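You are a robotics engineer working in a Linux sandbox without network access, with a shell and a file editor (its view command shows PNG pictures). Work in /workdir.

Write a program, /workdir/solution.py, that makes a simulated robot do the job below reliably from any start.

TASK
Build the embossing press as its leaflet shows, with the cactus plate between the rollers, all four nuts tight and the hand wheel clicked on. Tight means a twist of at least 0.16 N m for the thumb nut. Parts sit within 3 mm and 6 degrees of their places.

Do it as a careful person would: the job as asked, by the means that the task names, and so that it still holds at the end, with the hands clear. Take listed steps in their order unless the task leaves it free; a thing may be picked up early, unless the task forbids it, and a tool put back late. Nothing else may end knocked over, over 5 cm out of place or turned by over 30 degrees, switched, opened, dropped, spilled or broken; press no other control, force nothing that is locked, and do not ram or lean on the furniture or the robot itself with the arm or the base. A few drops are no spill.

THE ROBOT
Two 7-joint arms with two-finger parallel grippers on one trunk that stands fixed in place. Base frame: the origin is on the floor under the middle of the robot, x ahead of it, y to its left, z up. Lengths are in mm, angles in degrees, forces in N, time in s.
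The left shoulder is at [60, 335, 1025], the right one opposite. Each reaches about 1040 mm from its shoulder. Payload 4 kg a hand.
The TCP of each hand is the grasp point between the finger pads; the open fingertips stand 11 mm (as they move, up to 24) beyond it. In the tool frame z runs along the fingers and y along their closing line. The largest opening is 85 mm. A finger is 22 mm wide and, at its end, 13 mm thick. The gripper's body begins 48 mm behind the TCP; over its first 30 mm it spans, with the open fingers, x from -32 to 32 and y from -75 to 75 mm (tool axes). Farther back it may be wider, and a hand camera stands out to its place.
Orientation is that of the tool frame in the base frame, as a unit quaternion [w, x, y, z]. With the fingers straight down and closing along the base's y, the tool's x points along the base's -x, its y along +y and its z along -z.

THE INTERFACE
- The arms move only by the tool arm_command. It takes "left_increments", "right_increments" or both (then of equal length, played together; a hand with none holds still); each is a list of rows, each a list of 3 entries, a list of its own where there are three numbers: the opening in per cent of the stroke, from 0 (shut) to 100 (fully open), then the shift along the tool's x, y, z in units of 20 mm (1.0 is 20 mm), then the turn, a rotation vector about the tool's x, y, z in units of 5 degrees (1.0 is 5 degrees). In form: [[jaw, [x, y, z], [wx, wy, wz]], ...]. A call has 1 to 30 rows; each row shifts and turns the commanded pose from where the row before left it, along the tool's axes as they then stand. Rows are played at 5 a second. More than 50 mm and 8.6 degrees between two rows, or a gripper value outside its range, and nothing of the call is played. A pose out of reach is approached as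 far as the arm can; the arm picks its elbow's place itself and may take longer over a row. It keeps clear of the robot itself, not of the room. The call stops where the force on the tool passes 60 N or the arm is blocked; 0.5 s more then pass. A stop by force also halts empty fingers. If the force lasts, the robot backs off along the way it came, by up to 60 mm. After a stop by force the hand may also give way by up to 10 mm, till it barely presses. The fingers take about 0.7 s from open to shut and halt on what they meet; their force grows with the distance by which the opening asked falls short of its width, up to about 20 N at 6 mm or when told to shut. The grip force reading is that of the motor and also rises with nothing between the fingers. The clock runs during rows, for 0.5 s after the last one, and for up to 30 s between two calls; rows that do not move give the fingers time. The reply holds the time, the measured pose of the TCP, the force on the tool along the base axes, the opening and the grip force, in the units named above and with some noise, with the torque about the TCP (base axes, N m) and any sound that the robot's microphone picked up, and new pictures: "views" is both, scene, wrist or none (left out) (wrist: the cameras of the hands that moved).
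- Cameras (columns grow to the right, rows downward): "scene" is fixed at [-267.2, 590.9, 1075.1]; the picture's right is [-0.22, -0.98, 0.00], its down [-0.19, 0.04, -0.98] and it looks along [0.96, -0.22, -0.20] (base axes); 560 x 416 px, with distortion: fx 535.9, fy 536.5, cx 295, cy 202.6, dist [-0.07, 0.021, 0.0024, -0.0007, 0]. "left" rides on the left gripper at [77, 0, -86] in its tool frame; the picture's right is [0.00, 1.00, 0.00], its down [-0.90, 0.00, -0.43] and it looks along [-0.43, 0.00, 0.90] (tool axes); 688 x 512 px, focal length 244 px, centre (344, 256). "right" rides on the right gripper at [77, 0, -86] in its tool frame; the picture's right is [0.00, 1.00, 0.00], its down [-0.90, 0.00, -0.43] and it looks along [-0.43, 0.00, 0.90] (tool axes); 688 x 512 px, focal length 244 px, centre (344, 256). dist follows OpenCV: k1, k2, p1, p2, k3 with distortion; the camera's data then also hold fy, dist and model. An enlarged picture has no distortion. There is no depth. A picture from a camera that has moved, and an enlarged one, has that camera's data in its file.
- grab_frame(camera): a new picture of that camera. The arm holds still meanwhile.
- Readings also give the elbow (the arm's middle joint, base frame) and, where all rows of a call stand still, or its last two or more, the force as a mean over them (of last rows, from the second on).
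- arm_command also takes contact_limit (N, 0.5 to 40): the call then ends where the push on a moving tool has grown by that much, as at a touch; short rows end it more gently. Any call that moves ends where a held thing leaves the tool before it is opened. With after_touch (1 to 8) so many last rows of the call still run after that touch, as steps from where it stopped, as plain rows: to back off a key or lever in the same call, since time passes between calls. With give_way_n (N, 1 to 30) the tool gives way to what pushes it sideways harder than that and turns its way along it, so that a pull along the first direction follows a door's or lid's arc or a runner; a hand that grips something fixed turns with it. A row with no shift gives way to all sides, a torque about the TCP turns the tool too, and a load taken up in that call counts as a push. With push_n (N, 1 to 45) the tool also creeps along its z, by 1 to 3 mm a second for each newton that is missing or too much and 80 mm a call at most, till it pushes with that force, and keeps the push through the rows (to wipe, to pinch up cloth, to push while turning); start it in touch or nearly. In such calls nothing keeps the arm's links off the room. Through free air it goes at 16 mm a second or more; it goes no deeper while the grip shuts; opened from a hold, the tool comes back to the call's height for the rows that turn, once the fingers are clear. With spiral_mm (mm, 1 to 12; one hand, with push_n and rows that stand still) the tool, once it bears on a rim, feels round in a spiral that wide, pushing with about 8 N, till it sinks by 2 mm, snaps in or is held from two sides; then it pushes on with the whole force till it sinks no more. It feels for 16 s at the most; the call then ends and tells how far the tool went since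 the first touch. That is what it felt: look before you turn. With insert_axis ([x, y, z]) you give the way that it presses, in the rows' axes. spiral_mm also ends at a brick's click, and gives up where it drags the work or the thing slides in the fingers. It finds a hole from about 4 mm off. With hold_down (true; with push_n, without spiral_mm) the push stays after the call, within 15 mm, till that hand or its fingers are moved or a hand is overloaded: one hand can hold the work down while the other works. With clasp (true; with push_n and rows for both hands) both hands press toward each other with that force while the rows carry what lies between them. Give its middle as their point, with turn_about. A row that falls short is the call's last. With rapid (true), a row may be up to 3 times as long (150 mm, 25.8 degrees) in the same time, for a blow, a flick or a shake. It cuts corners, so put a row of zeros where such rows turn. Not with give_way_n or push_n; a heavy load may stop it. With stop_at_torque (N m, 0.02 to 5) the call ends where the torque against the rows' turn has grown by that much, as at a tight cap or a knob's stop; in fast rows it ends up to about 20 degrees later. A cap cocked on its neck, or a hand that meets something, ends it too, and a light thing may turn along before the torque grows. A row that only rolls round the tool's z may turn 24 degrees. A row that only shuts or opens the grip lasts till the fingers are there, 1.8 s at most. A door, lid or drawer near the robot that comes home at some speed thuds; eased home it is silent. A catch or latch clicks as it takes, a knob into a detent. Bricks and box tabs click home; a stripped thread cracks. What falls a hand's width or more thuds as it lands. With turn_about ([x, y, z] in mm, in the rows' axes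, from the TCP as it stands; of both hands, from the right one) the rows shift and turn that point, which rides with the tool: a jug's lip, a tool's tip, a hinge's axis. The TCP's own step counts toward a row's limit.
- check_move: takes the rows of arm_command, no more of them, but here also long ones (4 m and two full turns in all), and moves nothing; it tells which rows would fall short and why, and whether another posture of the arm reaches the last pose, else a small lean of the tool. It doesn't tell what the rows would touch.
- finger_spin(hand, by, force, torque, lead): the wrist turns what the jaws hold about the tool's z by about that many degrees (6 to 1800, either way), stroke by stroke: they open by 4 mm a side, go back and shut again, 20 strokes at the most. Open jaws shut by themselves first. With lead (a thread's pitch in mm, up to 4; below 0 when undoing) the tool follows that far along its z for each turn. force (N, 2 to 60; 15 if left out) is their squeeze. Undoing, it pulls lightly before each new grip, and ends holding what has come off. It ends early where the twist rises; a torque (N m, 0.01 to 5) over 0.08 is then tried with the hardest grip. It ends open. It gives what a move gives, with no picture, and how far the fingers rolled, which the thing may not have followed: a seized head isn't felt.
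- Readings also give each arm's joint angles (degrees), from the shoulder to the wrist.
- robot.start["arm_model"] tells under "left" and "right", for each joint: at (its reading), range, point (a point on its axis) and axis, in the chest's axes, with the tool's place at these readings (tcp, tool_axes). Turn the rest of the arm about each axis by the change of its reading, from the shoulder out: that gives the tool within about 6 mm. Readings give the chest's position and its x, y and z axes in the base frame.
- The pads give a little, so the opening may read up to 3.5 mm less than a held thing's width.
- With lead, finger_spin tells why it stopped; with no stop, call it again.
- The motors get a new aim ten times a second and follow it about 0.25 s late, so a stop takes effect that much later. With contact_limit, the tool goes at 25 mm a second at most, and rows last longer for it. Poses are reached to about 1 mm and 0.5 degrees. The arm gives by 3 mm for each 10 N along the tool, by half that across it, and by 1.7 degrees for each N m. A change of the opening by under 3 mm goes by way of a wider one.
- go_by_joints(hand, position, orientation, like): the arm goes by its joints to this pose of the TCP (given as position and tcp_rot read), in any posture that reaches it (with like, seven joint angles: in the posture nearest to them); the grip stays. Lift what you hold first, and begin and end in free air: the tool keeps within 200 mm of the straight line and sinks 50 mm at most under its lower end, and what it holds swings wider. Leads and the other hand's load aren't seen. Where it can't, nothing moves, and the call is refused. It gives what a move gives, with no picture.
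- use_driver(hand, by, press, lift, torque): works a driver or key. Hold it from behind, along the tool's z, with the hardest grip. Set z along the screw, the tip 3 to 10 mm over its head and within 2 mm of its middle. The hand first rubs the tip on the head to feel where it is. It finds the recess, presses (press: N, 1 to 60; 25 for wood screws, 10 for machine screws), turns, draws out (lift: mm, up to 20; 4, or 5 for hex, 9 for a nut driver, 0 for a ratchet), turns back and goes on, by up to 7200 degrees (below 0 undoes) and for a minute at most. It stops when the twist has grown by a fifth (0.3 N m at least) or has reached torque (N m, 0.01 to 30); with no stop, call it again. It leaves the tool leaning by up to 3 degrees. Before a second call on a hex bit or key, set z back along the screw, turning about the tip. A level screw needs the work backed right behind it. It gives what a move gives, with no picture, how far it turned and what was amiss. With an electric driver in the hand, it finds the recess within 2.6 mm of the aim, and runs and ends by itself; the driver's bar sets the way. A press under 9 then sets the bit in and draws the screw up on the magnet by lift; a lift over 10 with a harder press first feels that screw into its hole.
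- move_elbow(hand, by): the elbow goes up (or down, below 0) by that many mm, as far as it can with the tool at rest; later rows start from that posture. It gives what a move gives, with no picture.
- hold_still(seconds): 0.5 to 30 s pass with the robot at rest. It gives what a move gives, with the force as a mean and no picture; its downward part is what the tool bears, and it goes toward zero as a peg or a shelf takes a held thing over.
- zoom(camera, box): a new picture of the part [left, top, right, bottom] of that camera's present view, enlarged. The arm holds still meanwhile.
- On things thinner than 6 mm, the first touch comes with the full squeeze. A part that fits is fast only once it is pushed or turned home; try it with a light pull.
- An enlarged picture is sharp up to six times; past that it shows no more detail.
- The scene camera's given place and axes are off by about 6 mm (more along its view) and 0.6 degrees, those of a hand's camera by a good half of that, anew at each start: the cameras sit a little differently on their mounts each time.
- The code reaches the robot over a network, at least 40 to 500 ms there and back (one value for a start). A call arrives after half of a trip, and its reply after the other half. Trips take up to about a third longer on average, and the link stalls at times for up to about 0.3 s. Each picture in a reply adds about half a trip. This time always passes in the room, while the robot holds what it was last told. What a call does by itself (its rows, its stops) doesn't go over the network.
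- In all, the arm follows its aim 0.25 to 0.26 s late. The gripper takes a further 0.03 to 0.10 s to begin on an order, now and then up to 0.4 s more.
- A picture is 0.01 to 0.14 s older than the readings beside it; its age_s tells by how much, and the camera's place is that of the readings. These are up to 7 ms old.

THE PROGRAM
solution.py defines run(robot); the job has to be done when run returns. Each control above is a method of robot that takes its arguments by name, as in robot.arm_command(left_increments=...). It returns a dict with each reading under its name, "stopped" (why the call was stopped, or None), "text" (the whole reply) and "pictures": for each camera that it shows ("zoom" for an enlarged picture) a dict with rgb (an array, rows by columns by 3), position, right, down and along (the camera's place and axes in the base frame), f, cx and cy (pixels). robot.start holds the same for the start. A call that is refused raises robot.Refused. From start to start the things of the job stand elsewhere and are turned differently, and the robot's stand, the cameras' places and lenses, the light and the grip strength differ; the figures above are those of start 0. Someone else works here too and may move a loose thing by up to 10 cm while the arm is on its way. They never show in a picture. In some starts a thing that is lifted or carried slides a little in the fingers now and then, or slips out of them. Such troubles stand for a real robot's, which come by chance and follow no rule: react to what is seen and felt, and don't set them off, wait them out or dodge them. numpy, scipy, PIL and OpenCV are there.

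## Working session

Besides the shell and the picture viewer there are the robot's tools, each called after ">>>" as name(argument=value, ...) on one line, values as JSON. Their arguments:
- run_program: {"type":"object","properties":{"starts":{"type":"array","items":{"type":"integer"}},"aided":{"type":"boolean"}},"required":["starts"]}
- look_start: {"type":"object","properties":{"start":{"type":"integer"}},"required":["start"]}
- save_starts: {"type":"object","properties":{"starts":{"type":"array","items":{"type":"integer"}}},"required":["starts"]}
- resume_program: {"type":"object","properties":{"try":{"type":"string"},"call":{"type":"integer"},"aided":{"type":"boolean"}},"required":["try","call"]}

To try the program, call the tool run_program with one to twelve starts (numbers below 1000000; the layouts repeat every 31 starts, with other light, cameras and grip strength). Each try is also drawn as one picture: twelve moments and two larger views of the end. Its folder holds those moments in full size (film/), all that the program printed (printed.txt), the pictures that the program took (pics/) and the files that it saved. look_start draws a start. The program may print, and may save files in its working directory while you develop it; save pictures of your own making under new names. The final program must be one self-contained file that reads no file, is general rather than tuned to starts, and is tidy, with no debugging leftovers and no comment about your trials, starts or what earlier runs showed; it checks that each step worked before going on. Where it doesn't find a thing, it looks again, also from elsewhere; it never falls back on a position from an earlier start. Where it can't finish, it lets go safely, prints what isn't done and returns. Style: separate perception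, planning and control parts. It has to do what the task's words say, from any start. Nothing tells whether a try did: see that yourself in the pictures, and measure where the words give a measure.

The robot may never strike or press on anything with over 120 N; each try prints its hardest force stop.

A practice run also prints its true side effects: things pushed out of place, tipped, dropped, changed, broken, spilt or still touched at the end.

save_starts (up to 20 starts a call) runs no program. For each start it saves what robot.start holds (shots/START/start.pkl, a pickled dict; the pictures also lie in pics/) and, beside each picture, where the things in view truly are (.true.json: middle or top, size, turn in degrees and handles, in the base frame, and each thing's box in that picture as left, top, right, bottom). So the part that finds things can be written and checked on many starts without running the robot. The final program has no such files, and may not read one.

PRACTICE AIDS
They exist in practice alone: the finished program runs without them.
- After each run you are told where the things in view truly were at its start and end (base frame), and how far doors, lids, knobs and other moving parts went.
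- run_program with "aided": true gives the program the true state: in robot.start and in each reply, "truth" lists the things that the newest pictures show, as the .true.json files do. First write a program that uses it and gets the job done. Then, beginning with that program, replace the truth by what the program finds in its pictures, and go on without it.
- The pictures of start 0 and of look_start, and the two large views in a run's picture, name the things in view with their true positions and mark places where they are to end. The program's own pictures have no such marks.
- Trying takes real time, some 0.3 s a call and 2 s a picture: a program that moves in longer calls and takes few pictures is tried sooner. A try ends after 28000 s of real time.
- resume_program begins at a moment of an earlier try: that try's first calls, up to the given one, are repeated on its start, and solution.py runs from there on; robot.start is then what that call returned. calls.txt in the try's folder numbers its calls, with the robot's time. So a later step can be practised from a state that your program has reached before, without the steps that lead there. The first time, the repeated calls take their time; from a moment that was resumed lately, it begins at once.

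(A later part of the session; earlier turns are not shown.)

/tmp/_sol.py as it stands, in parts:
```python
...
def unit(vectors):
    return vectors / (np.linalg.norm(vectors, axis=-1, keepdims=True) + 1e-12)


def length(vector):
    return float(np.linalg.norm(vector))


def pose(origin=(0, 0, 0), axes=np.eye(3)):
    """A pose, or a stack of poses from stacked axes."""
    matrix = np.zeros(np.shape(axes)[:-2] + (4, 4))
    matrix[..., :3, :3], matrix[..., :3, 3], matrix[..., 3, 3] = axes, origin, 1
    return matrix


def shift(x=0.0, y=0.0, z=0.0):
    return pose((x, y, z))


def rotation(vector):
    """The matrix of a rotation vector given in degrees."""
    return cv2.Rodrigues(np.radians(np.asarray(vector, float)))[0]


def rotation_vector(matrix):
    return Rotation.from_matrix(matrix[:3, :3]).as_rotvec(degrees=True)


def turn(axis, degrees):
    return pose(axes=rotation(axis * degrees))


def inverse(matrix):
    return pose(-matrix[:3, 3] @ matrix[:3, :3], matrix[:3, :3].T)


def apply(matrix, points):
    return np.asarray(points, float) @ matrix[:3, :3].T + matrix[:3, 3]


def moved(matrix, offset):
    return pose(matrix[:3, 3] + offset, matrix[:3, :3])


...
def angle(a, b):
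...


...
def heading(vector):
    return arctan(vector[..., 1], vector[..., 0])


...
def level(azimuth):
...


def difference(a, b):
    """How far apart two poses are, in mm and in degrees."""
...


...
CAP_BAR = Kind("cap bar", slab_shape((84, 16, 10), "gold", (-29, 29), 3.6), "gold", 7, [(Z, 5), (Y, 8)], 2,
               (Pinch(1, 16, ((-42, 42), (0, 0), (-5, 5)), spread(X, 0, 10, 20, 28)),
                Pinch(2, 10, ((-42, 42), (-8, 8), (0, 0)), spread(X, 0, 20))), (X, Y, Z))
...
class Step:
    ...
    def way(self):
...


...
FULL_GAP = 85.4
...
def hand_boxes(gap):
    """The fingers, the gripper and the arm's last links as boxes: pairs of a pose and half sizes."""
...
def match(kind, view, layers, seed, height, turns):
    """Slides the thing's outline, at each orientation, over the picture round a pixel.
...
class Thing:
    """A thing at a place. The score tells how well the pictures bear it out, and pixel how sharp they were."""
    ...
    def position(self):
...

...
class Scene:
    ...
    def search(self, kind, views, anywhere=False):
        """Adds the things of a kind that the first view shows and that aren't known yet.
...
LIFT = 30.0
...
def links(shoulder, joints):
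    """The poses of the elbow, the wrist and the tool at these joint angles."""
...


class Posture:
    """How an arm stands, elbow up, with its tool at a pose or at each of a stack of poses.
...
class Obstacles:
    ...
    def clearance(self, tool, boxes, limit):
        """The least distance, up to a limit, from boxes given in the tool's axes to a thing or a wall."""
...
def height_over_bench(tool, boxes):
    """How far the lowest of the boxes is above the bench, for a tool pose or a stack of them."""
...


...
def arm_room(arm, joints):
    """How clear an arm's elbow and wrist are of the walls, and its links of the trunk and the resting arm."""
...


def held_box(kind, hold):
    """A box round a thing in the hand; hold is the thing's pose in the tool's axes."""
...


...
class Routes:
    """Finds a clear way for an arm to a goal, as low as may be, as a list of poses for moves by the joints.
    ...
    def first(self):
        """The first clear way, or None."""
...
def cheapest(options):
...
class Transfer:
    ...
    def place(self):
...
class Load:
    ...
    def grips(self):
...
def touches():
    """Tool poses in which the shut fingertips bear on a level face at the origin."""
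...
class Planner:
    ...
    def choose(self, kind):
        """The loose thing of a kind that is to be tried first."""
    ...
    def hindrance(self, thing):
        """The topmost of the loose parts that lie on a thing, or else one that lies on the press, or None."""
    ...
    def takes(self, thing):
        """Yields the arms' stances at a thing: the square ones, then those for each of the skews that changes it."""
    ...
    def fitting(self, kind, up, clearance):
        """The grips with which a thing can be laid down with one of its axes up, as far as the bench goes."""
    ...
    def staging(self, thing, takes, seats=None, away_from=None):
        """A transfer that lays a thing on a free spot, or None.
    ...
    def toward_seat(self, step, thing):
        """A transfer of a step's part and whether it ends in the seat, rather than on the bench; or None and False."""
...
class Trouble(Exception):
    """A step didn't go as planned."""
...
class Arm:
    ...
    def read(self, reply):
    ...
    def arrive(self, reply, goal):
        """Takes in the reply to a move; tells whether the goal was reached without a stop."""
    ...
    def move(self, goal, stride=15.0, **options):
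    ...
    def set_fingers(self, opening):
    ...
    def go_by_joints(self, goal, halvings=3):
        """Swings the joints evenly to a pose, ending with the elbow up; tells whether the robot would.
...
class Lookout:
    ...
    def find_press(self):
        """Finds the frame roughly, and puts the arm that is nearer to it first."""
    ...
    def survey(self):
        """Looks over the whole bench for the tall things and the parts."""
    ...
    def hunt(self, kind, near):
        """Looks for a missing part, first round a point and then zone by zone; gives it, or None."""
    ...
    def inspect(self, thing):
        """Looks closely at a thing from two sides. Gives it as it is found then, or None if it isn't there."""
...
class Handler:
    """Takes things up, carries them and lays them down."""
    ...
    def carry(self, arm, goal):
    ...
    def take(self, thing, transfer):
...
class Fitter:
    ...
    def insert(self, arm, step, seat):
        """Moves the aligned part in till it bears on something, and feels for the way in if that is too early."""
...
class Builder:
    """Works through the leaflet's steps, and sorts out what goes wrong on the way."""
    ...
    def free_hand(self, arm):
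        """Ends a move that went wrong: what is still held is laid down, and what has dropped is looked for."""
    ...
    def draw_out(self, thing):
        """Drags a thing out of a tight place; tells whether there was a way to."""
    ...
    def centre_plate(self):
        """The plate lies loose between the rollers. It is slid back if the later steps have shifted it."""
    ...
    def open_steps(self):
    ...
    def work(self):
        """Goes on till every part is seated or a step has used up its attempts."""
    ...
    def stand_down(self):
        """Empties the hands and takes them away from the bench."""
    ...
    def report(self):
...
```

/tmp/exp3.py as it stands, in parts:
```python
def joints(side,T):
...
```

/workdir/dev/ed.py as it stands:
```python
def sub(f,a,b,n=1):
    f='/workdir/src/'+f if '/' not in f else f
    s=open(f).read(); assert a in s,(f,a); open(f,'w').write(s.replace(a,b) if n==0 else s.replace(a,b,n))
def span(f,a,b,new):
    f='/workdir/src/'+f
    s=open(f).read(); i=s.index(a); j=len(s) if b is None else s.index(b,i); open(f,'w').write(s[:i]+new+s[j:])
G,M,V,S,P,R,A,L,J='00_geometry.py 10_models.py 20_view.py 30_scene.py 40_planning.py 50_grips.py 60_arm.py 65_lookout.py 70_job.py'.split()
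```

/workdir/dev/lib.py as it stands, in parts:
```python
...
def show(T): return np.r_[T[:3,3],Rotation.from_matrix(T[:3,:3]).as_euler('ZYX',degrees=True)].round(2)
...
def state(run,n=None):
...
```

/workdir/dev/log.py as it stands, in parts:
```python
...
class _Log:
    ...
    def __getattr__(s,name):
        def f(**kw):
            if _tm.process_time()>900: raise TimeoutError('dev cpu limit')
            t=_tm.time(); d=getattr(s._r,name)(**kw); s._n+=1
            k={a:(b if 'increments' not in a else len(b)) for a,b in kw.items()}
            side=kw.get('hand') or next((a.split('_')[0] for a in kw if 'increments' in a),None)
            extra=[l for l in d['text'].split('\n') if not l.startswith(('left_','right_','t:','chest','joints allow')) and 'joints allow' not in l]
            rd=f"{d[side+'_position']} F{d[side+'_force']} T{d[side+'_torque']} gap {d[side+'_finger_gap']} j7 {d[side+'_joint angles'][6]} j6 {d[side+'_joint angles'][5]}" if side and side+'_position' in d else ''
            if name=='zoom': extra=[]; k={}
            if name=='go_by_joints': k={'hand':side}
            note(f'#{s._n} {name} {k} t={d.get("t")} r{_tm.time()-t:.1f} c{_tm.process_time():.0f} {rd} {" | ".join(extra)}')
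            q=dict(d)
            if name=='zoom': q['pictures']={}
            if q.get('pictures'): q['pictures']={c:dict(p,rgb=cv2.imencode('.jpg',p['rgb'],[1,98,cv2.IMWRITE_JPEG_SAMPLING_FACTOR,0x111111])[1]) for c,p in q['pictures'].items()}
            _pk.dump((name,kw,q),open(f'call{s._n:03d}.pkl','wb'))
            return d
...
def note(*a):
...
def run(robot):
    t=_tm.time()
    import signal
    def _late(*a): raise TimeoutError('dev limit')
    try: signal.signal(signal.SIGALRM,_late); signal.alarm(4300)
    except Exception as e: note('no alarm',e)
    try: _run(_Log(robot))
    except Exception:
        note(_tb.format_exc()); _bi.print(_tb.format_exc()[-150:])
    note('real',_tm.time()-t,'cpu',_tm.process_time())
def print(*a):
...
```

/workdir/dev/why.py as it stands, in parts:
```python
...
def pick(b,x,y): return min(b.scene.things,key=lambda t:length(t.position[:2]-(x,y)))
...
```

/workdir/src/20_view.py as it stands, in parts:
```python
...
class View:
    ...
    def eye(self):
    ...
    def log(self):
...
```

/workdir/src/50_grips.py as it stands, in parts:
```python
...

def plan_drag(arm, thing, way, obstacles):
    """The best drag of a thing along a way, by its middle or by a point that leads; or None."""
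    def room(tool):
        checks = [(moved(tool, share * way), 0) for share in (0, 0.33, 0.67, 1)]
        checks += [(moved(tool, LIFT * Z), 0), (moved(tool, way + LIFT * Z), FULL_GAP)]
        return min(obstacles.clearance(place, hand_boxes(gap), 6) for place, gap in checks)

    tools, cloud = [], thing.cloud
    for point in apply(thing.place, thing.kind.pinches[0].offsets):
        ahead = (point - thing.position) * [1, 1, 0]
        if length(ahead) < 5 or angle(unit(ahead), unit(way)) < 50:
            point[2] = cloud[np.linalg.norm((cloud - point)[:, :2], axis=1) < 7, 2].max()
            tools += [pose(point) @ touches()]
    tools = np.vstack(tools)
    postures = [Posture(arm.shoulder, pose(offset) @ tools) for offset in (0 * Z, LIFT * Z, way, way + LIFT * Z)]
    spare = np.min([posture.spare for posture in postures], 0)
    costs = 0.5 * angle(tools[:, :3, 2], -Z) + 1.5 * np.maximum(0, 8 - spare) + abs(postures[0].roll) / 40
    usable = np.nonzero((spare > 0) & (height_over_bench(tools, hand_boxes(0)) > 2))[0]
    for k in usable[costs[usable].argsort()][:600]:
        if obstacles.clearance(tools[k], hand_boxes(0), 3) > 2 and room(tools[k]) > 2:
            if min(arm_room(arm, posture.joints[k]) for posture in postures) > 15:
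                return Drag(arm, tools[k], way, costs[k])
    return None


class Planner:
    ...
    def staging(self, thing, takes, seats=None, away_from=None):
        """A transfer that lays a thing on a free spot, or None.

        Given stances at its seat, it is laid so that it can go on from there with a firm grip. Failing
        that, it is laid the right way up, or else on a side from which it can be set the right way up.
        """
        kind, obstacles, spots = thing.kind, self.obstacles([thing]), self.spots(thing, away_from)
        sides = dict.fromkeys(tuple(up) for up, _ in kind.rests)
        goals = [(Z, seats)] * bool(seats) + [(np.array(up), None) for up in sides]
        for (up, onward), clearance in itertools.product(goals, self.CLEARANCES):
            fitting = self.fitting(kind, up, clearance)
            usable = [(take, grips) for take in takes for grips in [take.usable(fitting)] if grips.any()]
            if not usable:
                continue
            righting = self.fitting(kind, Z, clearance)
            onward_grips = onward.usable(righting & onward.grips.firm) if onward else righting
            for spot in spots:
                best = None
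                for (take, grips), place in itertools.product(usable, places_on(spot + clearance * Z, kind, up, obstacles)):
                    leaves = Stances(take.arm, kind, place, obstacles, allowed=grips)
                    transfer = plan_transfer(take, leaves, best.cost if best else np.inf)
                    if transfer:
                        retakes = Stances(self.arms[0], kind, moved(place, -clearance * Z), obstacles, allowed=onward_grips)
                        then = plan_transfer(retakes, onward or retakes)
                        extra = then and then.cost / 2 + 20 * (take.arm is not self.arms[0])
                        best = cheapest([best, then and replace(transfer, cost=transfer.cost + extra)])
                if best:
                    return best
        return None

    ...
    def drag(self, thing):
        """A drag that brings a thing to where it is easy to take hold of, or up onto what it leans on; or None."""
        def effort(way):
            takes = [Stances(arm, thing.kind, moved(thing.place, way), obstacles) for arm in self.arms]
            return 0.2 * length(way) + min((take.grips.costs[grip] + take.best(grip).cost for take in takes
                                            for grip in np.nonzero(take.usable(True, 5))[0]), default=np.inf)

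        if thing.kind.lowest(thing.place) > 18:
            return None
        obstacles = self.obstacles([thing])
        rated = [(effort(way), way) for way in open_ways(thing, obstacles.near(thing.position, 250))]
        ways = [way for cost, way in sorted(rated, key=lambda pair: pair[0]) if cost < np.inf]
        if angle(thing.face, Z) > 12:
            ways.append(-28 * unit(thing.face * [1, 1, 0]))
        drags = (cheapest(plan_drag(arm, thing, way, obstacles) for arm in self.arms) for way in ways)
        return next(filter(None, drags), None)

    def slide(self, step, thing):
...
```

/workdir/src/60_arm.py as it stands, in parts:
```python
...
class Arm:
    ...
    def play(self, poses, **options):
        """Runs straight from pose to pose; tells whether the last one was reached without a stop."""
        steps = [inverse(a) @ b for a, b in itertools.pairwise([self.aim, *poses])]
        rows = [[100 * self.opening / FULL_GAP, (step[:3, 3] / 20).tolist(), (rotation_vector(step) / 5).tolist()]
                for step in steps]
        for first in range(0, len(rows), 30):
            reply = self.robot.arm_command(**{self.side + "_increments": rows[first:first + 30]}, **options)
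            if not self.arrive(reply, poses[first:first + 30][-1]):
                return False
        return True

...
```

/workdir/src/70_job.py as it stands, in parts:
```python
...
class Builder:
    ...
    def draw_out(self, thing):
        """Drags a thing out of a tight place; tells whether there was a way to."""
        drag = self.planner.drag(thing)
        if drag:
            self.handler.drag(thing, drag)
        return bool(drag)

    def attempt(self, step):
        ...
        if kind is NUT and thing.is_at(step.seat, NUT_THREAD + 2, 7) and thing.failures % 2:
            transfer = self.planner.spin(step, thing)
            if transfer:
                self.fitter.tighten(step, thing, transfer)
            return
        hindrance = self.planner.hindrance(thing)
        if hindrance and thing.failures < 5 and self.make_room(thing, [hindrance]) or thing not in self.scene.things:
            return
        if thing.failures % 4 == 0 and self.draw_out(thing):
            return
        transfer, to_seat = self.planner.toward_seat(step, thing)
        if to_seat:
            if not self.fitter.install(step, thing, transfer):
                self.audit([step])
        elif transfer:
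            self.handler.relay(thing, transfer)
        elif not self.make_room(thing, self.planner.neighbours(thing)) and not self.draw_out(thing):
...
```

```bash
cd /workdir; cat src/10_models.py; cat dev/why2.py /tmp/d5.py dev/map.py
```

```text
# ======================================================================================
# Models of the things
# ======================================================================================

# The frame is bolted to the bench, so the bench's edges are given in the press's axes. Walls stand
# at its right end and behind it.
BENCH_HEIGHT = 740.0
BENCH_FRONT, BENCH_BACK, BENCH_RIGHT = -135.0, 360.0, 396.0
PRESS_FLOORS = (10, 30, 48, 66, 84)
STUDS = [(x, y) for y in (40, -40) for x in (-29, 29)]


def frame_shape():
    shape = Shape(6.0).box((-100, 100), (-50.3, 50.3), (0, 10), "teal")
    for s in SIGNS:
        shape.box((100 * s, 120 * s), (-12, 12), (0, 4.5), "teal", edges=False)
        shape.box((36 * s, 80 * s), (-14, 14), (10, 43), "teal")
        for x in (44, 72):
            shape.cylinder((x * s, 0, 0), Z, 2.5, (43, 48.6), "steel", (False, False))
        for t in SIGNS:
            shape.box((10.4 * s, 42 * s), (34 * t, 46 * t), (10, 75), "teal")
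            shape.cylinder((29 * s, 40 * t, 0), Z, 3, (75, 96), "steel", (False, False))
    return shape


def block_shape():
    shape = Shape(2.5).box((-10, 10), (-6.4, 6.4), (-16, 5.5), "gold", edges=False)
    for s in SIGNS:
        shape.box((-14, 14), (6.4 * s, 9.5 * s), (-15, 5.5), "gold", edges=False)
        cheek = [(5.3, 5.5), (5.3, 13), (7.2, 16)]
        shape.piece([(x * s, y, z) for x, z in cheek + [(10, 16), (10, 5.5)] for y in (-9.5, 9.5)], "gold")
        for x, half, z in ((7.2, 9.5, 16), (5.3, 9.5, 13), (10, 6.4, 16), (10, 6.4, -14.7)):
            shape.line((x * s, -half, z), (x * s, half, z))
        shape.line((-5.3, 9.5 * s, 5.5), (5.3, 9.5 * s, 5.5))
        for t in SIGNS:
            shape.box((10 * s, 14 * s), (6.4 * t, 9.5 * t), (5.5, 16), "gold", edges=False)
            shape.line(*[(x * s, 9.5 * t, z) for x, z in cheek + [(14, 16), (14, -13)]])
            shape.line((14 * s, 9.5 * t, 16), (14 * s, 6.4 * t, 16), (14 * s, 6.4 * t, -13))
            shape.line((14 * s, 6.4 * t, 16), (10 * s, 6.4 * t, 16))
            shape.line((14 * s, 7.2 * t, -14.5), (14 * s, 8.7 * t, -14.5))
    return shape


def roller_shape(colour, front_end):
    shape = Shape().cylinder((0, 0, 0), Y, 13, (-28.5, 28.5), colour, (False, False))
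    shape.ring(-30 * Y, Y, 11.5).ring(30 * Y, Y, 11.5)
    shape.cylinder((0, 0, 0), Y, 5, (30, 53), "steel", (False, True))
    shape.cylinder((0, 0, 0), Y, 5, (max(front_end, -56), -30), "steel", (True, False))
    if front_end < -56:
        shape.cylinder((0, 0, 0), Y, 4, (front_end + 1.5, -56), "steel", (False, False))
        shape.ring(front_end * Y, Y, 2.6)
    return shape


def slab_shape(size, colour, holes=(), radius=0.0):
    shape = Shape().box(*[(-s / 2, s / 2) for s in size], colour)
    for x, s in itertools.product(holes, SIGNS):
        shape.ring(np.array([x, 0, s * size[2] / 2]), Z, radius)
    return shape


def nut_shape():
    shape = Shape(2.0).cylinder((0, 0, 0), Z, 12.2, (-2.2, 6.2), "black")
    shape.cylinder((0, 0, 0), Z, 11.2, (6.2, 7), "black", (False, True))
    shape.cylinder((0, 0, 0), Z, 8.1, (-7, -2.2), "black", (True, False))
    return shape.ring(7 * Z, Z, 3.4).ring(-7 * Z, Z, 3.4)


def wheel_shape():
    shape = Shape().cylinder((0, 0, 0), Y, 27.5, (-5.3, 5.3), "red", (False, False))
    shape.cylinder((0, 0, 0), Y, 25.8, (-7.1, 7.1), "red").barrels.pop()
    shape.cylinder((0, 0, 0), Y, 10, (7.1, 14.75), "red", (False, True))
    return shape.ring(14.75 * Y, Y, 4.5)


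def board_shape():
    """The neighbouring kit's board, with room for the cacti and blossoms that stand on it."""
    shape = Shape(8.0).box((-60, 60), (-85, 85), (-10, 10), "wood")
    for spans in (((-56, 56), (-76, -9), (10, 29)), ((-46, 46), (12, 91), (10, 72)), ((-46, 8), (18, 83), (72, 90)),
                  ((35, 45), (15, 87), (72, 97)), ((35, 45), (34, 70), (97, 114))):
        shape.box(*spans, None, edges=False)
    return shape


def leaflet_shape():
    shape = Shape(10.0).line((-210, 46, 80), (-210, 0, 0), (210, 0, 0), (210, 46, 80))
    return shape.piece([(x, y, z) for x in (-210, 210) for y, z in ((-2, 0), (151, 265), (200, 0))], "white")


@dataclass(frozen=True)
class Pinch:
    """A pair of faces that the pads can bear on: their normal, the width between them and their extent.

    The grip may be moved along the faces to each of the offsets. The bite is how far the fingertips
    reach past the point that they aim at.
    """
    axis: int
    width: float
    spans: tuple
    offsets: tuple = ((0, 0, 0),)
    least_bite: float = -8.0


@dataclass(eq=False)
class Kind:
    """A kind of thing, modelled as it sits in the press.

    girth: the least width of a patch of its colour that is worth a closer look.
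    rests: the ways it can lie, the usual one first, as its upward axis and its middle's height.
    flips: the axes about which a half turn leaves it the same; round_axis: any turn does.
    near_flip: an axis about which a half turn leaves it only nearly the same.
    """
    name: str
    shape: Shape
    colour: str
    girth: float
    rests: list
    count: int = 1
    pinches: tuple = ()
    flips: tuple = ()
    round_axis: np.ndarray = None
    near_flip: np.ndarray = None
    headings: tuple = (-180, 180)

    def radius(self):
        shown = [corners for corners, colour in zip(self.shape.pieces, self.shape.colours) if colour]
        return float(np.linalg.norm(np.vstack(shown), axis=1).max())

    def symmetries(self):
        flips = [np.eye(4)] + [turn(axis, 180) for axis in self.flips]
        if self.round_axis is None:
            return np.array(flips)
        return np.array([flip @ turn(self.round_axis, a) for flip in flips for a in range(0, 360, 15)])

    def lowest(self, place):
        """How far the thing's lowest point is above the bench."""
        return float(apply(place, self.shape.corners)[:, 2].min())

    def nearest(self, place, other):
        """The pose that puts the thing at the same place and is turned least from another pose."""
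        same = min(place @ self.symmetries, key=lambda turned: difference(turned, other)[1])
        if self.round_axis is None:
            return same
        tilt = swing(other[:3, :3] @ self.round_axis, same[:3, :3] @ self.round_axis)
        return pose(same[:3, 3], rotation(tilt) @ other[:3, :3])

    def squared(self, place):
        """The same place, with a round thing's x axis turned level."""
        if self.round_axis is None or abs(place[2, :3] @ self.round_axis) > 0.999:
            return place
        level_x = unit(np.cross(place[:3, :3] @ self.round_axis, Z)) @ place[:3, :3]
        return place @ turn(self.round_axis, arctan(level_x @ np.cross(self.round_axis, X), level_x @ X))


FRAME = frame_shape()
UNKNOWN_LEFT = Shape(15.0).box((-600, -340), (-100, 110), (0, 135), None, edges=False)
UNKNOWN_BACK_LEFT = Shape(15.0).box((-900, -400), (130, BENCH_BACK), (0, 265), None, edges=False)
UNKNOWN_BACK = Shape(15.0).box((-400, BENCH_RIGHT), (130, BENCH_BACK), (0, 265), None, edges=False)


def spread(axis, *distances):
    return tuple(tuple(d * axis) for d in sorted({sign * d for d in distances for sign in SIGNS}))


ROLLER_PINCH = Pinch(0, 26, ((0, 0), (-28, 28), (-4, 4)), spread(Y, 0, 8, 16), 4)
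BLOCK = Kind("bearing block", block_shape(), "gold", 10, [(Z, 16), (Y, 9.5), (X, 14), (-Z, 16)], 4,
             (Pinch(1, 19, ((-14, 14), (0, 0), (-15, 16))), Pinch(0, 28, ((0, 0), (-9.5, 9.5), (-15, 16)))), (Z,),
             near_flip=X)
STEEL_ROLLER = Kind("steel roller", roller_shape("steel", -72), "steel", 15, [(Z, 21), (Z, 13)], 1,
                    (ROLLER_PINCH,), round_axis=Y, near_flip=Z)
BLACK_ROLLER = Kind("black roller", roller_shape("black", -53), "black", 17, [(Z, 21), (Z, 13)], 1,
                    (ROLLER_PINCH,), (Z,), Y)
FEED_TABLE = Kind("feed table", slab_shape((80, 54, 6), "slate", (-14, 14), 3.5), "slate", 17, [(Z, 3)], 2,
                  (Pinch(1, 54, ((-40, 40), (0, 0), (-3, 3)), spread(X, 0, 7, 14, 24)),
                   Pinch(0, 80, ((0, 0), (-27, 27), (-3, 3)), spread(Y, 0, 8, 16))), (X, Y, Z))
PLATE = Kind("cactus plate", slab_shape((170, 52, 6), "cream"), "cream", 24, [(Z, 19), (Z, 3)], 1,
             (Pinch(1, 52, ((-85, 85), (0, 0), (-3, 3)), spread(X, 0, 20, 40, 58, 66)),))
CAP_BAR = Kind("cap bar", slab_shape((84, 16, 10), "gold", (-29, 29), 3.6), "gold", 7, [(Z, 5), (Y, 8)], 2,
               (Pinch(1, 16, ((-42, 42), (0, 0), (-5, 5)), spread(X, 0, 10, 20, 28)),
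                Pinch(2, 10, ((-42, 42), (-8, 8), (0, 0)), spread(X, 0, 20))), (X, Y, Z))
NUT = Kind("thumb nut", nut_shape(), "black", 9, [(Z, 7), (X, 12.2), (-Z, 7)], 4,
           (Pinch(0, 24, ((0, 0), (-4, 4), (-2, 6)), spread(Y, 0, 4, 8)),), round_axis=Z, near_flip=X)
WHEEL = Kind("hand wheel", wheel_shape(), "red", 9, [(Z, 31), (Z, 27.5), (Y, 7.1), (-Y, 14.75)], 1,
             (Pinch(0, 55, ((0, 0), (-6, 6), (-7, 7)), spread(Y, 0, 5, 9), 4),), round_axis=Y, near_flip=Z)
PARTS = [PLATE, WHEEL, BLACK_ROLLER, FEED_TABLE, CAP_BAR, BLOCK, NUT, STEEL_ROLLER]
LEAFLET = Kind("leaflet", leaflet_shape(), "white", 0, [(Z, 0)], 2)
BOARD = Kind("garden board", board_shape(), "wood", 45, [(Z, 10)], headings=(-9, 10))


@dataclass(eq=False)
class Step:
    """A step of the leaflet. The part comes in straight, first meets the press at the entry and is last
    looked at from the standoff; both are distances from its seat."""
    name: str
    kind: Kind
    seat: np.ndarray
    entry: float
    standoff: float
    way_in: tuple = (0, 0, -1)

    @property
    def way(self):
        return np.array(self.way_in, float)


SIDES = (("back", 40), ("front", -40))
STEPS = [*[Step(f"lower {side} block", BLOCK, shift(0, y, 26), 65, 74) for side, y in SIDES],
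         Step("steel roller", STEEL_ROLLER, shift(0, 0, 36.5), 10.5, 52),
         *[Step(f"upper {side} block", BLOCK, shift(0, y, 58), 33, 42) for side, y in SIDES],
         *[Step(f"{side} feed table", FEED_TABLE, shift(x, 0, 46), 5.6, 15) for side, x in (("right", 58), ("left", -58))],
         Step("cactus plate", PLATE, shift(0, 0, 52.5), 2, 32),
         Step("black roller", BLACK_ROLLER, shift(0, 0, 68.5), 10.5, 20),
         *[Step(f"{side} cap bar", CAP_BAR, shift(0, y, 80), 21, 28) for side, y in SIDES],
         *[Step(f"thumb nut {k + 1}", NUT, shift(x, y, 92), 11, 19) for k, (x, y) in enumerate(STUDS)],
         Step("hand wheel", WHEEL, shift(0, -70.75, 36.5), 16, 24, (0, 1, 0))]


# The hand, in the tool's axes.

CAMERA = pose((77, 0, -86), np.array([[0, 1, 0], [-0.9022, 0, -0.4313], [-0.4313, 0, 0.9022]]).T)
FULL_GAP = 85.4


def fingertip(gap):
    """How far beyond the grasp point the fingertips stand at this opening."""
    return np.sqrt(57.15 ** 2 - (gap / 2 - 4.9) ** 2) - 32.0


@functools.cache
def hand_boxes(gap):
    """The fingers, the gripper and the arm's last links as boxes: pairs of a pose and half sizes."""
    def box(xs, ys, zs):
        spans = np.array([xs, ys, zs], float)
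        return pose(spans.mean(1)), abs(spans[:, 1] - spans[:, 0]) / 2

    def link(start, end, half_x, half_thickness):
        start, end = np.array([0, *start], float), np.array([0, *end], float)
        along = unit(end - start)
        return (pose((start + end) / 2, np.array([X, np.cross(along, X), along]).T),
                np.array([half_x, half_thickness, length(end - start) / 2]))

    tip, half = fingertip(gap), gap / 2
    boxes = []
    for s in SIGNS:
        boxes += [box((-11, 11), (half * s, (half + 8) * s), (tip - 38, tip)),
                  box((-11, 11), ((half + 6) * s, (half + 13.5) * s), (tip - 45, tip - 4)),
                  box((-14, 14), ((half + 4) * s, (half + 32) * s), (tip - 60, tip - 40)),
                  link(((half + 8) * s, tip - 43), (12.7 * s, -83), 19.5, 6),
                  box((-14, 14), (min(half + 20, 58) * s, 76 * s), (-97, -34))]
    return boxes + [box((-32, 32), (-40, 40), (-90, -47)),
                    box((-41, 41), (-41, 41), (-128, -76)),
                    box((-56, -38), (-16, 16), (-114, -75)),
                    box((38, 102), (-18, 18), (-128, -75)),
                    box((-48, 90), (-48, 48), (-250, -128))]


@functools.cache
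def hand_shape(gap):
    """What the hand's own camera sees of the gripper."""
    shape = Shape().box((-21, 21), (-30, 30), (-88, -45), "hand", edges=False)
    for place, half in hand_boxes(gap)[:10]:
        shape.piece(apply(place, list(itertools.product(*zip(-half, half)))), "hand")
    return shape

import sys; sys.path.insert(0,'/workdir/dev')
from why import *
a=sys.argv[1].split(','); b=state(a[0],int(a[1]) if a[1] else None); th=pick(b,float(a[2]),float(a[3])); why(b,th,2)
pl=b.planner
print('neighbours',[(t.kind.name,show(t.place).round()) for t in pl.neighbours(th)])
for k,takes in enumerate(pl.takes(th)):
    s=takes[0]; rel=show(inverse(th.place)@th.kind.nearest(s.places[0],th.place))[3:].round()
    out=[]
    for s in takes:
        u=s.usable(True); out.append((s.arm.side,int(np.isfinite(s.least).sum()),int(u.sum())))
    print(k,rel,out,flush=True)
import sys; sys.path.insert(0,'/workdir/dev')
from why import *
from plan import desc
for a in sys.argv[1:]:
    a=a.split(','); b=state(a[0],int(a[1]) if a[1] else None); th=pick(b,float(a[2]),float(a[3])); pl=b.planner; step=next(s for s in b.open_steps() if s.kind is th.kind)
    t=time.time(); tr,ts=pl.toward_seat(step,th); print(a,show(th.place),ts,desc(tr),tr and show(tr.take.tool),round(time.time()-t)); t=time.time()
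    d=pl.drag(th); print('  drag',d and (d.arm.side,show(d.tool).round(),d.way.round(),d.cost),round(time.time()-t),flush=True)
    th.place=moved(th.place,max(0,-th.kind.lowest(th.place))*Z)
    tr,ts=pl.toward_seat(step,th); print('  snapped',ts,desc(tr),tr and show(tr.take.tool))
import sys; sys.path.insert(0,'/workdir/dev')
from lib import *
def plan_view(b,S=0.62):
    sc=b.scene; W,H=int(1000*S),int(560*S); im=np.full((H,W,3),255,np.uint8); T=lambda p:np.c_[(p[...,0].ravel()+560)*S,(380-p[...,1].ravel())*S].astype(np.int32)
    for m,c in((sc.bare,(225,225,225)),(sc.wood,(200,160,100))):
        for u in T(sc.cells[m]): cv2.rectangle(im,tuple(u-1),tuple(u+1),c,-1)
    col=dict(gold=(230,180,0),teal=(0,140,140),black=(0,0,0),steel=(120,120,160),slate=(70,80,110),cream=(150,200,120),red=(220,0,0),wood=(160,110,50),white=(200,200,255))
    for shape,place in sorted(sc.solids(),key=lambda s:s[1][2,3]):
        for c,k in zip(shape.pieces,shape.colours): cv2.polylines(im,[cv2.convexHull(T(apply(place,c)))],True,col.get(k,(0,200,0)),1)
    cv2.polylines(im,[T(np.array([[-600,BENCH_FRONT],[BENCH_RIGHT,BENCH_FRONT],[BENCH_RIGHT,BENCH_BACK],[-600,BENCH_BACK]]))],False,(0,0,255))
    return im
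if __name__=='__main__':
    grid([(a,plan_view(state(a.split(',')[0],*map(int,a.split(',')[1:])))) for a in sys.argv[1:]],2)
```

```bash
cd /workdir; cat dev/drops.py dev/resume.py dev/build.py dev/why.py; ls dev; sed -n 1,110p src/00_geometry.py | grep -n "^def \|^[A-Z]" 
```

```text
import sys,re,glob
for d in sorted(glob.glob(f'/workdir/runs/{sys.argv[1]}_*')):
    L=open(d+'/log.txt').read().split('\n'); start=0
    for i,l in enumerate(L):
        if l.startswith('STEP'): step=l
        if l.startswith(('TRANSFER','STAGING')): start=i
        if l.startswith('PRINT') and re.search("left the hand|come up|stopped on its|didn't close|met something|sit in|go in|come down",l):
            print('==',d[-12:],step,'|',l[6:])
            for k in L[start:i]:
                if k.startswith('#'):
                    m=re.match(r'(#\d+ \w+) .*?t=(\S+).*?(\[\d.*?\]) F(\[.*?\]).* gap (\S+) j7 \S+ j6 \S+ ?(.*)',k)
                    if m and k in L[i-7:i]: print('  ',m[1],m[2],m[3],m[4],m[5],m[6][:60])
                elif k.startswith(('TRANSFER','STAGING','in hand')): print('  ',re.sub(r'-?\d+\.\d{3,}',lambda m:f'{float(m[0]):.2f}',k).replace('-0.0 ','0 ').replace('.0 ',' ').replace('.0]',']')[:170])
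import sys,glob,os,pickle,base64,zlib
d=sorted(glob.glob(f'/workdir/runs/{sys.argv[1]}' if '_' in sys.argv[1] else f'/workdir/runs/*_start{sys.argv[1]}'))[-1]; n=int(sys.argv[2])
blob=base64.b64encode(zlib.compress(open(f'{d}/state{n:03d}.pkl','rb').read())).decode()
open('/tmp/resume_extra.py','w').write(f'''
def run(robot):
    import base64,zlib
    robot._n={n}
    b=restore(robot,_pk.loads(zlib.decompress(base64.b64decode("{blob}")))); b.work(); b.stand_down(); b.report()
''')
os.system('python3 /workdir/dev/build.py /tmp/resume_extra.py'); print(os.path.basename(d),n)
import glob,sys,re
src=''.join(open(f).read() for f in sorted(glob.glob('/workdir/src/*.py')))
if sys.argv[1:]==['final']:
    src=''.join(l for l in src.splitlines(True) if not l.lstrip().startswith('note('))
else:
    for f in sys.argv[1:]: src+='\n\n'+open(f).read()
    src+=open('/workdir/dev/log.py').read()
open('/workdir/solution.py','w').write(src); compile(src,'solution.py','exec'); print(len(src.splitlines()),'lines')
import sys; sys.path.insert(0,'/workdir/dev')
from lib import *
import collections
def why(b,th,n=3,width=None):
    sc=b.scene; ob=b.planner.obstacles([th]); lift=lift_for(th,Obstacles(sc.solid_clouds([th]))); print(th.kind.name,show(th.place),'lift',lift)
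    named=[('frame',FRAME.cloud),('wood',np.vstack([sc.cells[sc.wood]+h*Z for h in (3,11)]))]+[(t.kind.name,t.cloud) for t in sc.everything() if t is not th]
    for a in b.arms:
        t=time.time(); s=Stances(a,th.kind,th.place,ob,lift); u=s.usable(True); ok=np.isfinite(s.least)
        print(' ',a.side,{float(w):(int((ok&(s.grips.widths==w)).sum()),int((u&(s.grips.widths==w)).sum())) for w in set(s.grips.widths)},round(time.time()-t,1))
        for w in set(s.grips.widths):
            for g in np.argsort(s.least+s.grips.costs+1e9*(s.grips.widths!=w))[:n]:
                if ok[g] and s.grips.widths[g]==w:
                    tool=s.places[s.costs[g].argmin()]@s.grips.tools[g]; o=min(w+9,FULL_GAP)
                    c={k:round(c,1) for k,pts in named+[('wall',np.zeros((0,3)))] if (c:=Obstacles([pts]).clearance(tool,hand_boxes(o),3))<1}
                    print('   ',w,show(tool).round(),round(s.least[g]+s.grips.costs[g]),round(s.room(Stance(tool,o,0),w,5),1),'wall' if 'wall' in c else c)
def pick(b,x,y): return min(b.scene.things,key=lambda t:length(t.position[:2]-(x,y)))
if __name__=='__main__':
    for a in sys.argv[1:]:
        r,x,y=a.split(','); b=state(r); why(b,pick(b,float(x),float(y)),2)
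base.py
build.py
cal12.pkl
drops.py
ed.py
evalplan.py
evalscene.py
frames.pkl
grips.py
l.sh
lib.py
log.py
map.py
meas.py
plan.py
refused.py
resume.py
s.py
sheet.py
v.py
why.py
why2.py
zs.py
3:The file has five parts: geometry, the models of the things, perception, planning and control.
4:Lengths are in mm and angles in degrees. A pose is a 4 x 4 matrix. Once the press's frame has been
22:X, Y, Z = np.eye(3)
23:SIGNS = (1, -1)
26:def unit(vectors):
30:def length(vector):
34:def pose(origin=(0, 0, 0), axes=np.eye(3)):
41:def shift(x=0.0, y=0.0, z=0.0):
45:def rotation(vector):
50:def rotation_vector(matrix):
54:def turn(axis, degrees):
58:def inverse(matrix):
62:def apply(matrix, points):
66:def moved(matrix, offset):
70:def dot(a, b):
74:def arctan(y, x):
78:def angle(a, b):
82:def swing(a, b):
87:def upright(up):
92:def heading(vector):
96:def pointing(direction, camera_side):
102:def level(azimuth):
107:def difference(a, b):
```

```bash
cd /workdir; cat > dev/dropstat.py <<'E'
import sys,re,glob
for d in sorted(glob.glob(f'/workdir/runs/{sys.argv[1]}_*')):
    try: L=open(d+'/log.txt').read().split('\n')
    except: continue
    ok='The press is built' in '\n'.join(L[-8:]); ntake=sum(l.startswith(('TRANSFER','STAGING')) for l in L); out=[]
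    for i,l in enumerate(L):
        if l.startswith('STEP'): step=l[5:].rsplit(' ',1)[0]
        if l.startswith('route'): route=l
        if l.startswith(('TRANSFER','STAGING')): start=i
        if l.startswith('PRINT') and re.search("left the hand|come up|stopped on its",l):
            k=next((k for k in L[start:i] if 'left the tool' in k),None) or next(k for k in L[i::-1] if k.startswith('#') and 'gap' in k)
            m=re.match(r'(#\d+ \w+) .*?t=(\S+).*?(\[[-\d].*?\]) F',k); z=float(m[3].strip('[]').split(',')[2])-740
            nxt=next((k for k in L[i:] if k.startswith('inspected')),'none')
            out.append(f"   {step:18s} {m[1].split()[1][:5]} z{z:4.0f} thud{k.count('thud')} -> {nxt[10:].split(']')[0]}]")
    if out: print(d[-12:],'OK' if ok else 'FAIL',ntake); print('\n'.join(out))
E
python3 dev/dropstat.py '02[2346]'
```

```text
023_start115 OK 22
   upper back block   arm_c z  66 thud0 -> [163.5 24.2 15.9 -49.6 0.1 -0.1]
   right feed table   arm_c z  58 thud0 -> [-127.7 -15.0 7.7 -91.1 0.4 11.1]
023_start116 OK 27
   cactus plate       go_by z 153 thud0 -> [-53.9 110.6 14.1 -162.9 -5.2 10.3]
   thumb nut 2        arm_c z  60 thud0 -> [-274.4 254.9 7.0 -179.9 0.1 -0.0]
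   thumb nut 2        go_by z 147 thud0 -> [-261.7 -112.1 6.5 -177.0 0.1 179.9]
   thumb nut 3        go_by z  59 thud0 -> [-262.8 305.9 6.9 -179.8 0.0 0.1]
023_start117 OK 27
   steel roller       go_by z 157 thud0 -> [17.0 116.4 12.9 90.1 30.0 0.0]
   front cap bar      arm_c z  58 thud0 -> [252.5 -47.8 5.0 -110.4 -0.2 0.1]
023_start119 OK 25
   left feed table    arm_c z  33 thud0 -> [333.6 146.8 2.9 -111.5 0.1 0.0]
023_start123 FAIL 27
   lower front block  go_by z  41 thud0 -> [161.4 -80.7 9.5 0.2 -0.1 90.0]
   lower front block  go_by z  83 thud0 -> [114.3 -57.6 18.6 -12.0 -65.0 0.5]
   cactus plate       arm_c z  69 thud0 -> [-86.3 95.6 18.9 175.8 -0.0 0.2]
   front cap bar      go_by z 190 thud0 -> [-335.7 216.7 5.1 -126.7 0.1 -0.2]
023_start127 FAIL 27
   upper front block  go_by z 198 thud0 -> [338.1 122.6 16.1 -158.4 -0.0 -0.1]
   upper front block  go_by z 199 thud0 -> [322.9 113.5 16.0 -158.0 0.0 0.0]
   thumb nut 3        arm_c z 124 thud0 -> [-28.4 -40.2 92.1 -179.7 0.2 -0.2]
   thumb nut 3        arm_c z 138 thud0 -> [-28.7 -39.5 91.6 180.0 0.0 0.3]
   thumb nut 3        arm_c z 137 thud0 -> [-28.0 -40.2 92.4 -179.9 -0.7 0.8]
   thumb nut 3        arm_c z 139 thud0 -> [-28.1 -39.7 91.6 178.8 0.3 0.0]
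   thumb nut 3        arm_c z 136 thud0 -> [-28.9 -40.2 92.5 180.0 1.3 0.3]
   thumb nut 3        arm_c z 137 thud0 -> [-28.6 -39.6 91.5 -179.8 0.0 0.5]
   thumb nut 3        arm_c z 135 thud0 -> [-28.9 -40.1 92.6 -58.7 0.3 0.5]
   thumb nut 3        arm_c z 137 thud0 -> ]
024_start131 OK 26
   thumb nut 2        go_by z 144 thud0 -> [-113.4 -90.4 6.8 -178.8 0.0 -0.0]
   thumb nut 3        go_by z 134 thud0 -> [-74.2 -93.1 6.3 -179.0 -0.1 180.0]
024_start132 FAIL 5
   steel roller       go_by z 142 thud0 -> [-113.3 -43.4 13.0 -3.5 0.0 -0.1]
   steel roller       arm_c z  39 thud0 -> ]
024_start154 OK 25
   black roller       go_by z  70 thud0 -> [-264.1 -49.8 20.8 -3.6 -0.0 -0.0]
   thumb nut 2        go_by z  58 thud0 -> [-147.7 -34.2 6.8 180.0 0.1 -0.0]
024_start158 OK 23
   right feed table   go_by z 133 thud0 -> [-35.4 -5.5 51.9 -173.0 0.7 -0.5]
   right feed table   go_by z 132 thud0 -> [119.8 24.7 13.5 -69.2 -0.1 0.1]
026_start134 OK 18
   thumb nut 1        arm_c z 127 thud0 -> [-29.4 39.0 91.2 180.0 0.5 -0.1]
026_start136 OK 27
   upper front block  go_by z 134 thud0 -> [204.6 -67.7 9.6 -57.6 -0.1 90.0]
   upper front block  arm_c z  64 thud0 -> [222.0 -70.0 16.0 -66.1 0.2 -0.1]
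   thumb nut 3        arm_c z  60 thud0 -> [-241.6 192.6 7.0 -179.5 0.0 0.1]
   thumb nut 3        arm_c z  60 thud0 -> [141.8 -83.3 7.0 179.6 0.0 0.1]
026_start138 OK 24
   upper front block  arm_c z  66 thud0 -> [131.7 -84.0 16.2 -61.1 -0.2 -0.1]
   left feed table    arm_c z  61 thud0 -> [-330.9 259.4 14.6 -85.4 -0.5 1.0]
   cactus plate       arm_c z  68 thud0 -> [-21.3 109.6 19.1 -4.6 -0.2 0.2]
   thumb nut 1        arm_c z  59 thud0 -> [-295.4 76.7 7.0 -178.7 0.0 0.1]
   thumb nut 4        arm_c z  59 thud0 -> [-260.6 213.5 7.1 -179.8 0.1 0.1]
026_start139 OK 22
   lower front block  arm_c z  74 thud0 -> [248.4 -3.3 14.1 1.2 -89.7 -166.2]
   steel roller       arm_c z  70 thud0 -> [-191.6 -46.7 20.9 5.2 -0.0 0.0]
   upper back block   go_by z  82 thud0 -> [290.5 -50.0 16.0 -23.5 -0.0 -0.1]
026_start140 OK 21
   left feed table    arm_c z  54 thud0 -> [336.6 19.0 3.2 -11.2 -0.1 -0.1]
   cactus plate       go_by z 153 thud0 -> [-0.7 114.0 18.9 0.8 0.1 0.2]
   thumb nut 3        go_by z 144 thud1 -> [-312.0 106.0 7.0 179.6 0.0 179.9]
026_start142 OK 21
   right feed table   go_by z  90 thud0 -> [137.6 63.2 12.6 -67.1 12.0 0.4]
   right feed table   go_by z  82 thud0 -> [115.9 38.8 11.4 -156.0 -8.5 -4.1]
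026_start163 FAIL 12
   back cap bar       go_by z  57 thud0 -> [231.8 -48.6 8.0 -28.6 0.0 90.0]
026_start172 OK 25
   steel roller       go_by z 152 thud0 -> [-128.5 -14.6 13.2 17.2 0.0 0.1]
   steel roller       arm_c z  64 thud0 -> [212.2 -64.7 13.2 2.2 15.0 0.1]
026_start184 FAIL 9
   lower back block   go_by z 158 thud1 -> [-1.3 -79.3 16.0 -179.9 0.1 -0.0]
   steel roller       arm_c z  72 thud0 -> [-192.8 -5.5 20.9 13.1 0.0 0.1]
   upper front block  go_by z 150 thud3 -> ]
```

```bash
cd /workdir; export OMP_NUM_THREADS=1 OPENBLAS_NUM_THREADS=1; cat > /tmp/e.py <<'E'
import sys; sys.path.insert(0,'/workdir/dev')
from ed import *
span(R,'def plan_drag(','    postures = [Posture(arm.shoulder, pose(offset) @ tools)','''def drawing_touches(thing, way):
    """Tool poses that bear on a thing at its middle, or at a point that leads along a way."""
    tools, cloud = [], thing.cloud
    for point in apply(thing.place, thing.kind.pinches[0].offsets):
        ahead = (point - thing.position) * [1, 1, 0]
        if length(ahead) < 5 or angle(unit(ahead), unit(way)) < 50:
            point[2] = cloud[np.linalg.norm((cloud - point)[:, :2], axis=1) < 7, 2].max()
            tools.append(pose(point) @ touches())
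    return np.vstack(tools)


def tipping_touches(bar, way):
    """Tool poses that bear with the fingertips' trailing edge just ahead of the middle of a bar that is on edge."""
    ahead = unit(way)
    tools = pose(bar.position + 2 * ahead + 8 * Z, rotation(heading(way) * Z)) @ touches()
    return tools[(abs(tools[:, :3, 0] @ ahead) > 0.8) & (tools[:, :3, 2] @ ahead > 0.2)]


def plan_drag(arm, tools, way, obstacles):
    """The best drag along a way from one of the tool poses, or None."""
    def room(tool):
        checks = [(moved(tool, share * way), 0) for share in (0, 0.33, 0.67, 1)]
        checks += [(moved(tool, LIFT * Z), 0), (moved(tool, way + LIFT * Z), FULL_GAP)]
        return min(obstacles.clearance(place, hand_boxes(gap), 6) for place, gap in checks)

''')
sub(R,'''        drags = (cheapest(plan_drag(arm, thing, way, obstacles) for arm in self.arms) for way in ways)
        return next(filter(None, drags), None)
''','''        return self.first_drag(thing, ways, drawing_touches, obstacles)

    def tip_over(self, bar):
        """A drag that tips a bar from its edge onto its face, toward the side with more room; or None."""
        def room(way):
            return obstacles.clearance(moved(bar.place, 0.7 * way), [held_box(bar.kind, np.eye(4))], 40)

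        obstacles, across = self.obstacles([bar]), 24 * level(heading(bar.place[:3, 2]))
        return self.first_drag(bar, sorted([across, -across], key=room, reverse=True), tipping_touches, obstacles)

    def first_drag(self, thing, ways, touching, obstacles):
        drags = (cheapest(plan_drag(arm, touching(thing, way), way, obstacles) for arm in self.arms) for way in ways)
        return next(filter(None, drags), None)
''')
sub(R,'''            fitting = self.fitting(kind, up, clearance)
            usable = [(take, grips) for take in takes for grips in [take.usable(fitting)] if grips.any()]
            if not usable:
                continue
            righting = self.fitting(kind, Z, clearance)
''','''            fitting, righting = self.fitting(kind, up, clearance), self.fitting(kind, Z, clearance)
            fitting &= (fitting & righting).any()
            usable = [(take, grips) for take in takes for grips in [take.usable(fitting)] if grips.any()]
            if not usable:
                continue
''')
sub(S,'''    @property
    def is_suspect(self):''','''    @property
    def is_on_edge(self):
        return self.kind is CAP_BAR and abs(self.place[2, 1]) > 0.94

    @property
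    def is_suspect(self):''')
sub(J,'''        """Drags a thing out of a tight place; tells whether there was a way to."""
        drag = self.planner.drag(thing)
''','''        """Drags a thing off its edge or out of a tight place; tells whether there was a way to."""
        drag = thing.is_on_edge and self.planner.tip_over(thing) or self.planner.drag(thing)
''')
sub(J,"if thing.failures % 4 == 0 and self.draw_out(thing):","if (thing.is_on_edge or thing.failures % 4 == 0) and self.draw_out(thing):")
E
python3 /tmp/e.py; cat > /tmp/t.py <<'E'
import sys; sys.path.insert(0,'/workdir/dev')
from why import *
b=state('026_start163'); th=pick(b,230,-30); th.place=pose((228.6,-46.1,8),Rotation.from_euler('ZYX',[-28.5,0,90],degrees=True).as_matrix())
t=time.time(); d=b.planner.tip_over(th); print(th.is_on_edge,d.arm.side,show(d.tool),d.way,d.tool[:3,2],time.time()-t)
t=time.time(); print(b.planner.toward_seat(b.open_steps()[0],th),time.time()-t)
E
python3 /tmp/t.py
```

```text
True right [ 225.11  -50.99   42.84   62.37   12.95 -172.37] [-11.45 -21.09  -0.  ] [-0.22 -0.14 -0.97] 0.5934946537017822
(None, False) 17.02579951286316
```

```bash
cd /workdir; cat > dev/stress.py <<'E'
import zlib as _zl
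class _S: rng=None; budget=0; p=0.35; bars=True
_carry=Handler.carry
def _dev_carry(self,arm,goal):
    if arm.load and _S.budget>0 and _S.rng.random()<_S.p:
        stops=Routes(arm,goal,self.lookout.obstacles()).first()
        if stops:
            way=[arm.aim,*stops]; L=np.array([difference(a,b)[0]+difference(a,b)[1] for a,b in itertools.pairwise(way)])
            k=_S.rng.choice(len(L),p=L/L.sum()); _S.budget-=1
            for stop in stops[:k]: arm.go_by_joints(stop)
            j0,j1=arm.joints.copy(),Posture(arm.shoulder,stops[k]).joints
            e0=arm.aim[:3,3]-links(arm.shoulder,j0)[2][:3,3]
            at=lambda s: moved(links(arm.shoulder,j0+s*(j1-j0))[2],e0*(1-s))
            d=min(0.2,22/max(1,difference(way[k],way[k+1])[0]),6/max(1,difference(way[k],way[k+1])[1])); s=_S.rng.uniform(0,1-4*d)
            if s*L[k]>8: arm.go_by_joints(at(s))
            poses=[at(s+i*d) for i in range(1,5)]; w=arm.load.width
            steps=[inverse(a)@b for a,b in itertools.pairwise([arm.aim,*poses])]
            rows=[[o,(t[:3,3]/20).tolist(),(rotation_vector(t)/5).tolist()] for t,o in zip(steps,[0,0]+[min(100,100*(w+12)/FULL_GAP)]*2)]
            try: arm.arrive(arm.robot.arm_command(**{arm.side+'_increments':rows}),poses[-1])
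            except arm.robot.Refused as e: note('DEV refused',e); return _carry(self,arm,goal)
            note('DEVDROP',arm.load.kind.name,show(poses[2]@arm.load.hold)); arm.set_fingers(0)
            raise Trouble('dev drop: left the hand')
    return _carry(self,arm,goal)
Handler.carry=_dev_carry
def _bars(b):
    tips=0
    for trial in range(7):
        try:
            for arm in b.arms: b.free_hand(arm)
            bar=b.planner.choose(CAP_BAR); point=bar.position.copy(); bar=b.lookout.inspect(bar)
            if bar is None: b.lookout.hunt(CAP_BAR,point); continue
            note('BAR',show(bar.place),bar.is_on_edge)
            if bar.is_on_edge: tips+=1; b.draw_out(bar); continue
            if tips or trial>4 or b.planner.hindrance(bar): return
            tr=b.planner.staging(bar,next(b.planner.takes(bar)))
            if not tr: return
            arm=tr.arm; opts=[]
            for yaw,roll in itertools.product(range(0,360,30),(66,-66)):
                place=pose(tr.place[:3,3],rotation(yaw*Z))@turn(X,roll)@(np.eye(4) if (tr.leave.tool@tr.hold)[2,2]>0 else turn(X,180)); tool=place@inverse(tr.hold)
                tool=moved(tool,(3-height_over_bench(tool,hand_boxes(30)))*Z); P=Posture(arm.shoulder,tool)
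                if P.spare>4 and arm_room(arm,P.joints)>15 and min(b.lookout.obstacles().clearance(t,hand_boxes(85),10) for t in(tool,tool@shift(z=-42)))>6: opts.append((-P.spare,yaw,roll,tool))
            if not opts: return
            tool=min(opts,key=lambda o:o[:3])[3]
            b.handler.take(bar,tr); b.handler.carry(arm,tool); note('BARDROP',show(tool@tr.hold))
            arm.load.opening=30; arm.load=None; arm.set_fingers(30); arm.move(arm.aim@shift(z=-42),20); arm.set_fingers(85.4)
            b.scene.things.append(Thing(CAP_BAR,pose([*(tool@tr.hold)[:2,3],5],rotation(heading((tool@tr.hold)[:3,0])*Z)),1.0,1.0))
        except Trouble as t: print('dev',t)
def run(robot):
    _S.rng=np.random.default_rng(_zl.crc32(robot.start['pictures']['scene']['rgb'].tobytes()))
    b=Builder(robot); b.lookout.find_press(); b.lookout.survey()
    if _S.bars: _bars(b)
    _S.budget=9
    b.work()
    if not b.open_steps(): b.centre_plate()
    b.stand_down(); b.report()
E
sed -i 's/process_time()>900/process_time()>1500/; s/signal.alarm(4300)/signal.alarm(5400)/' dev/log.py; python3 dev/build.py dev/stress.py
```

```text
2895 lines
```

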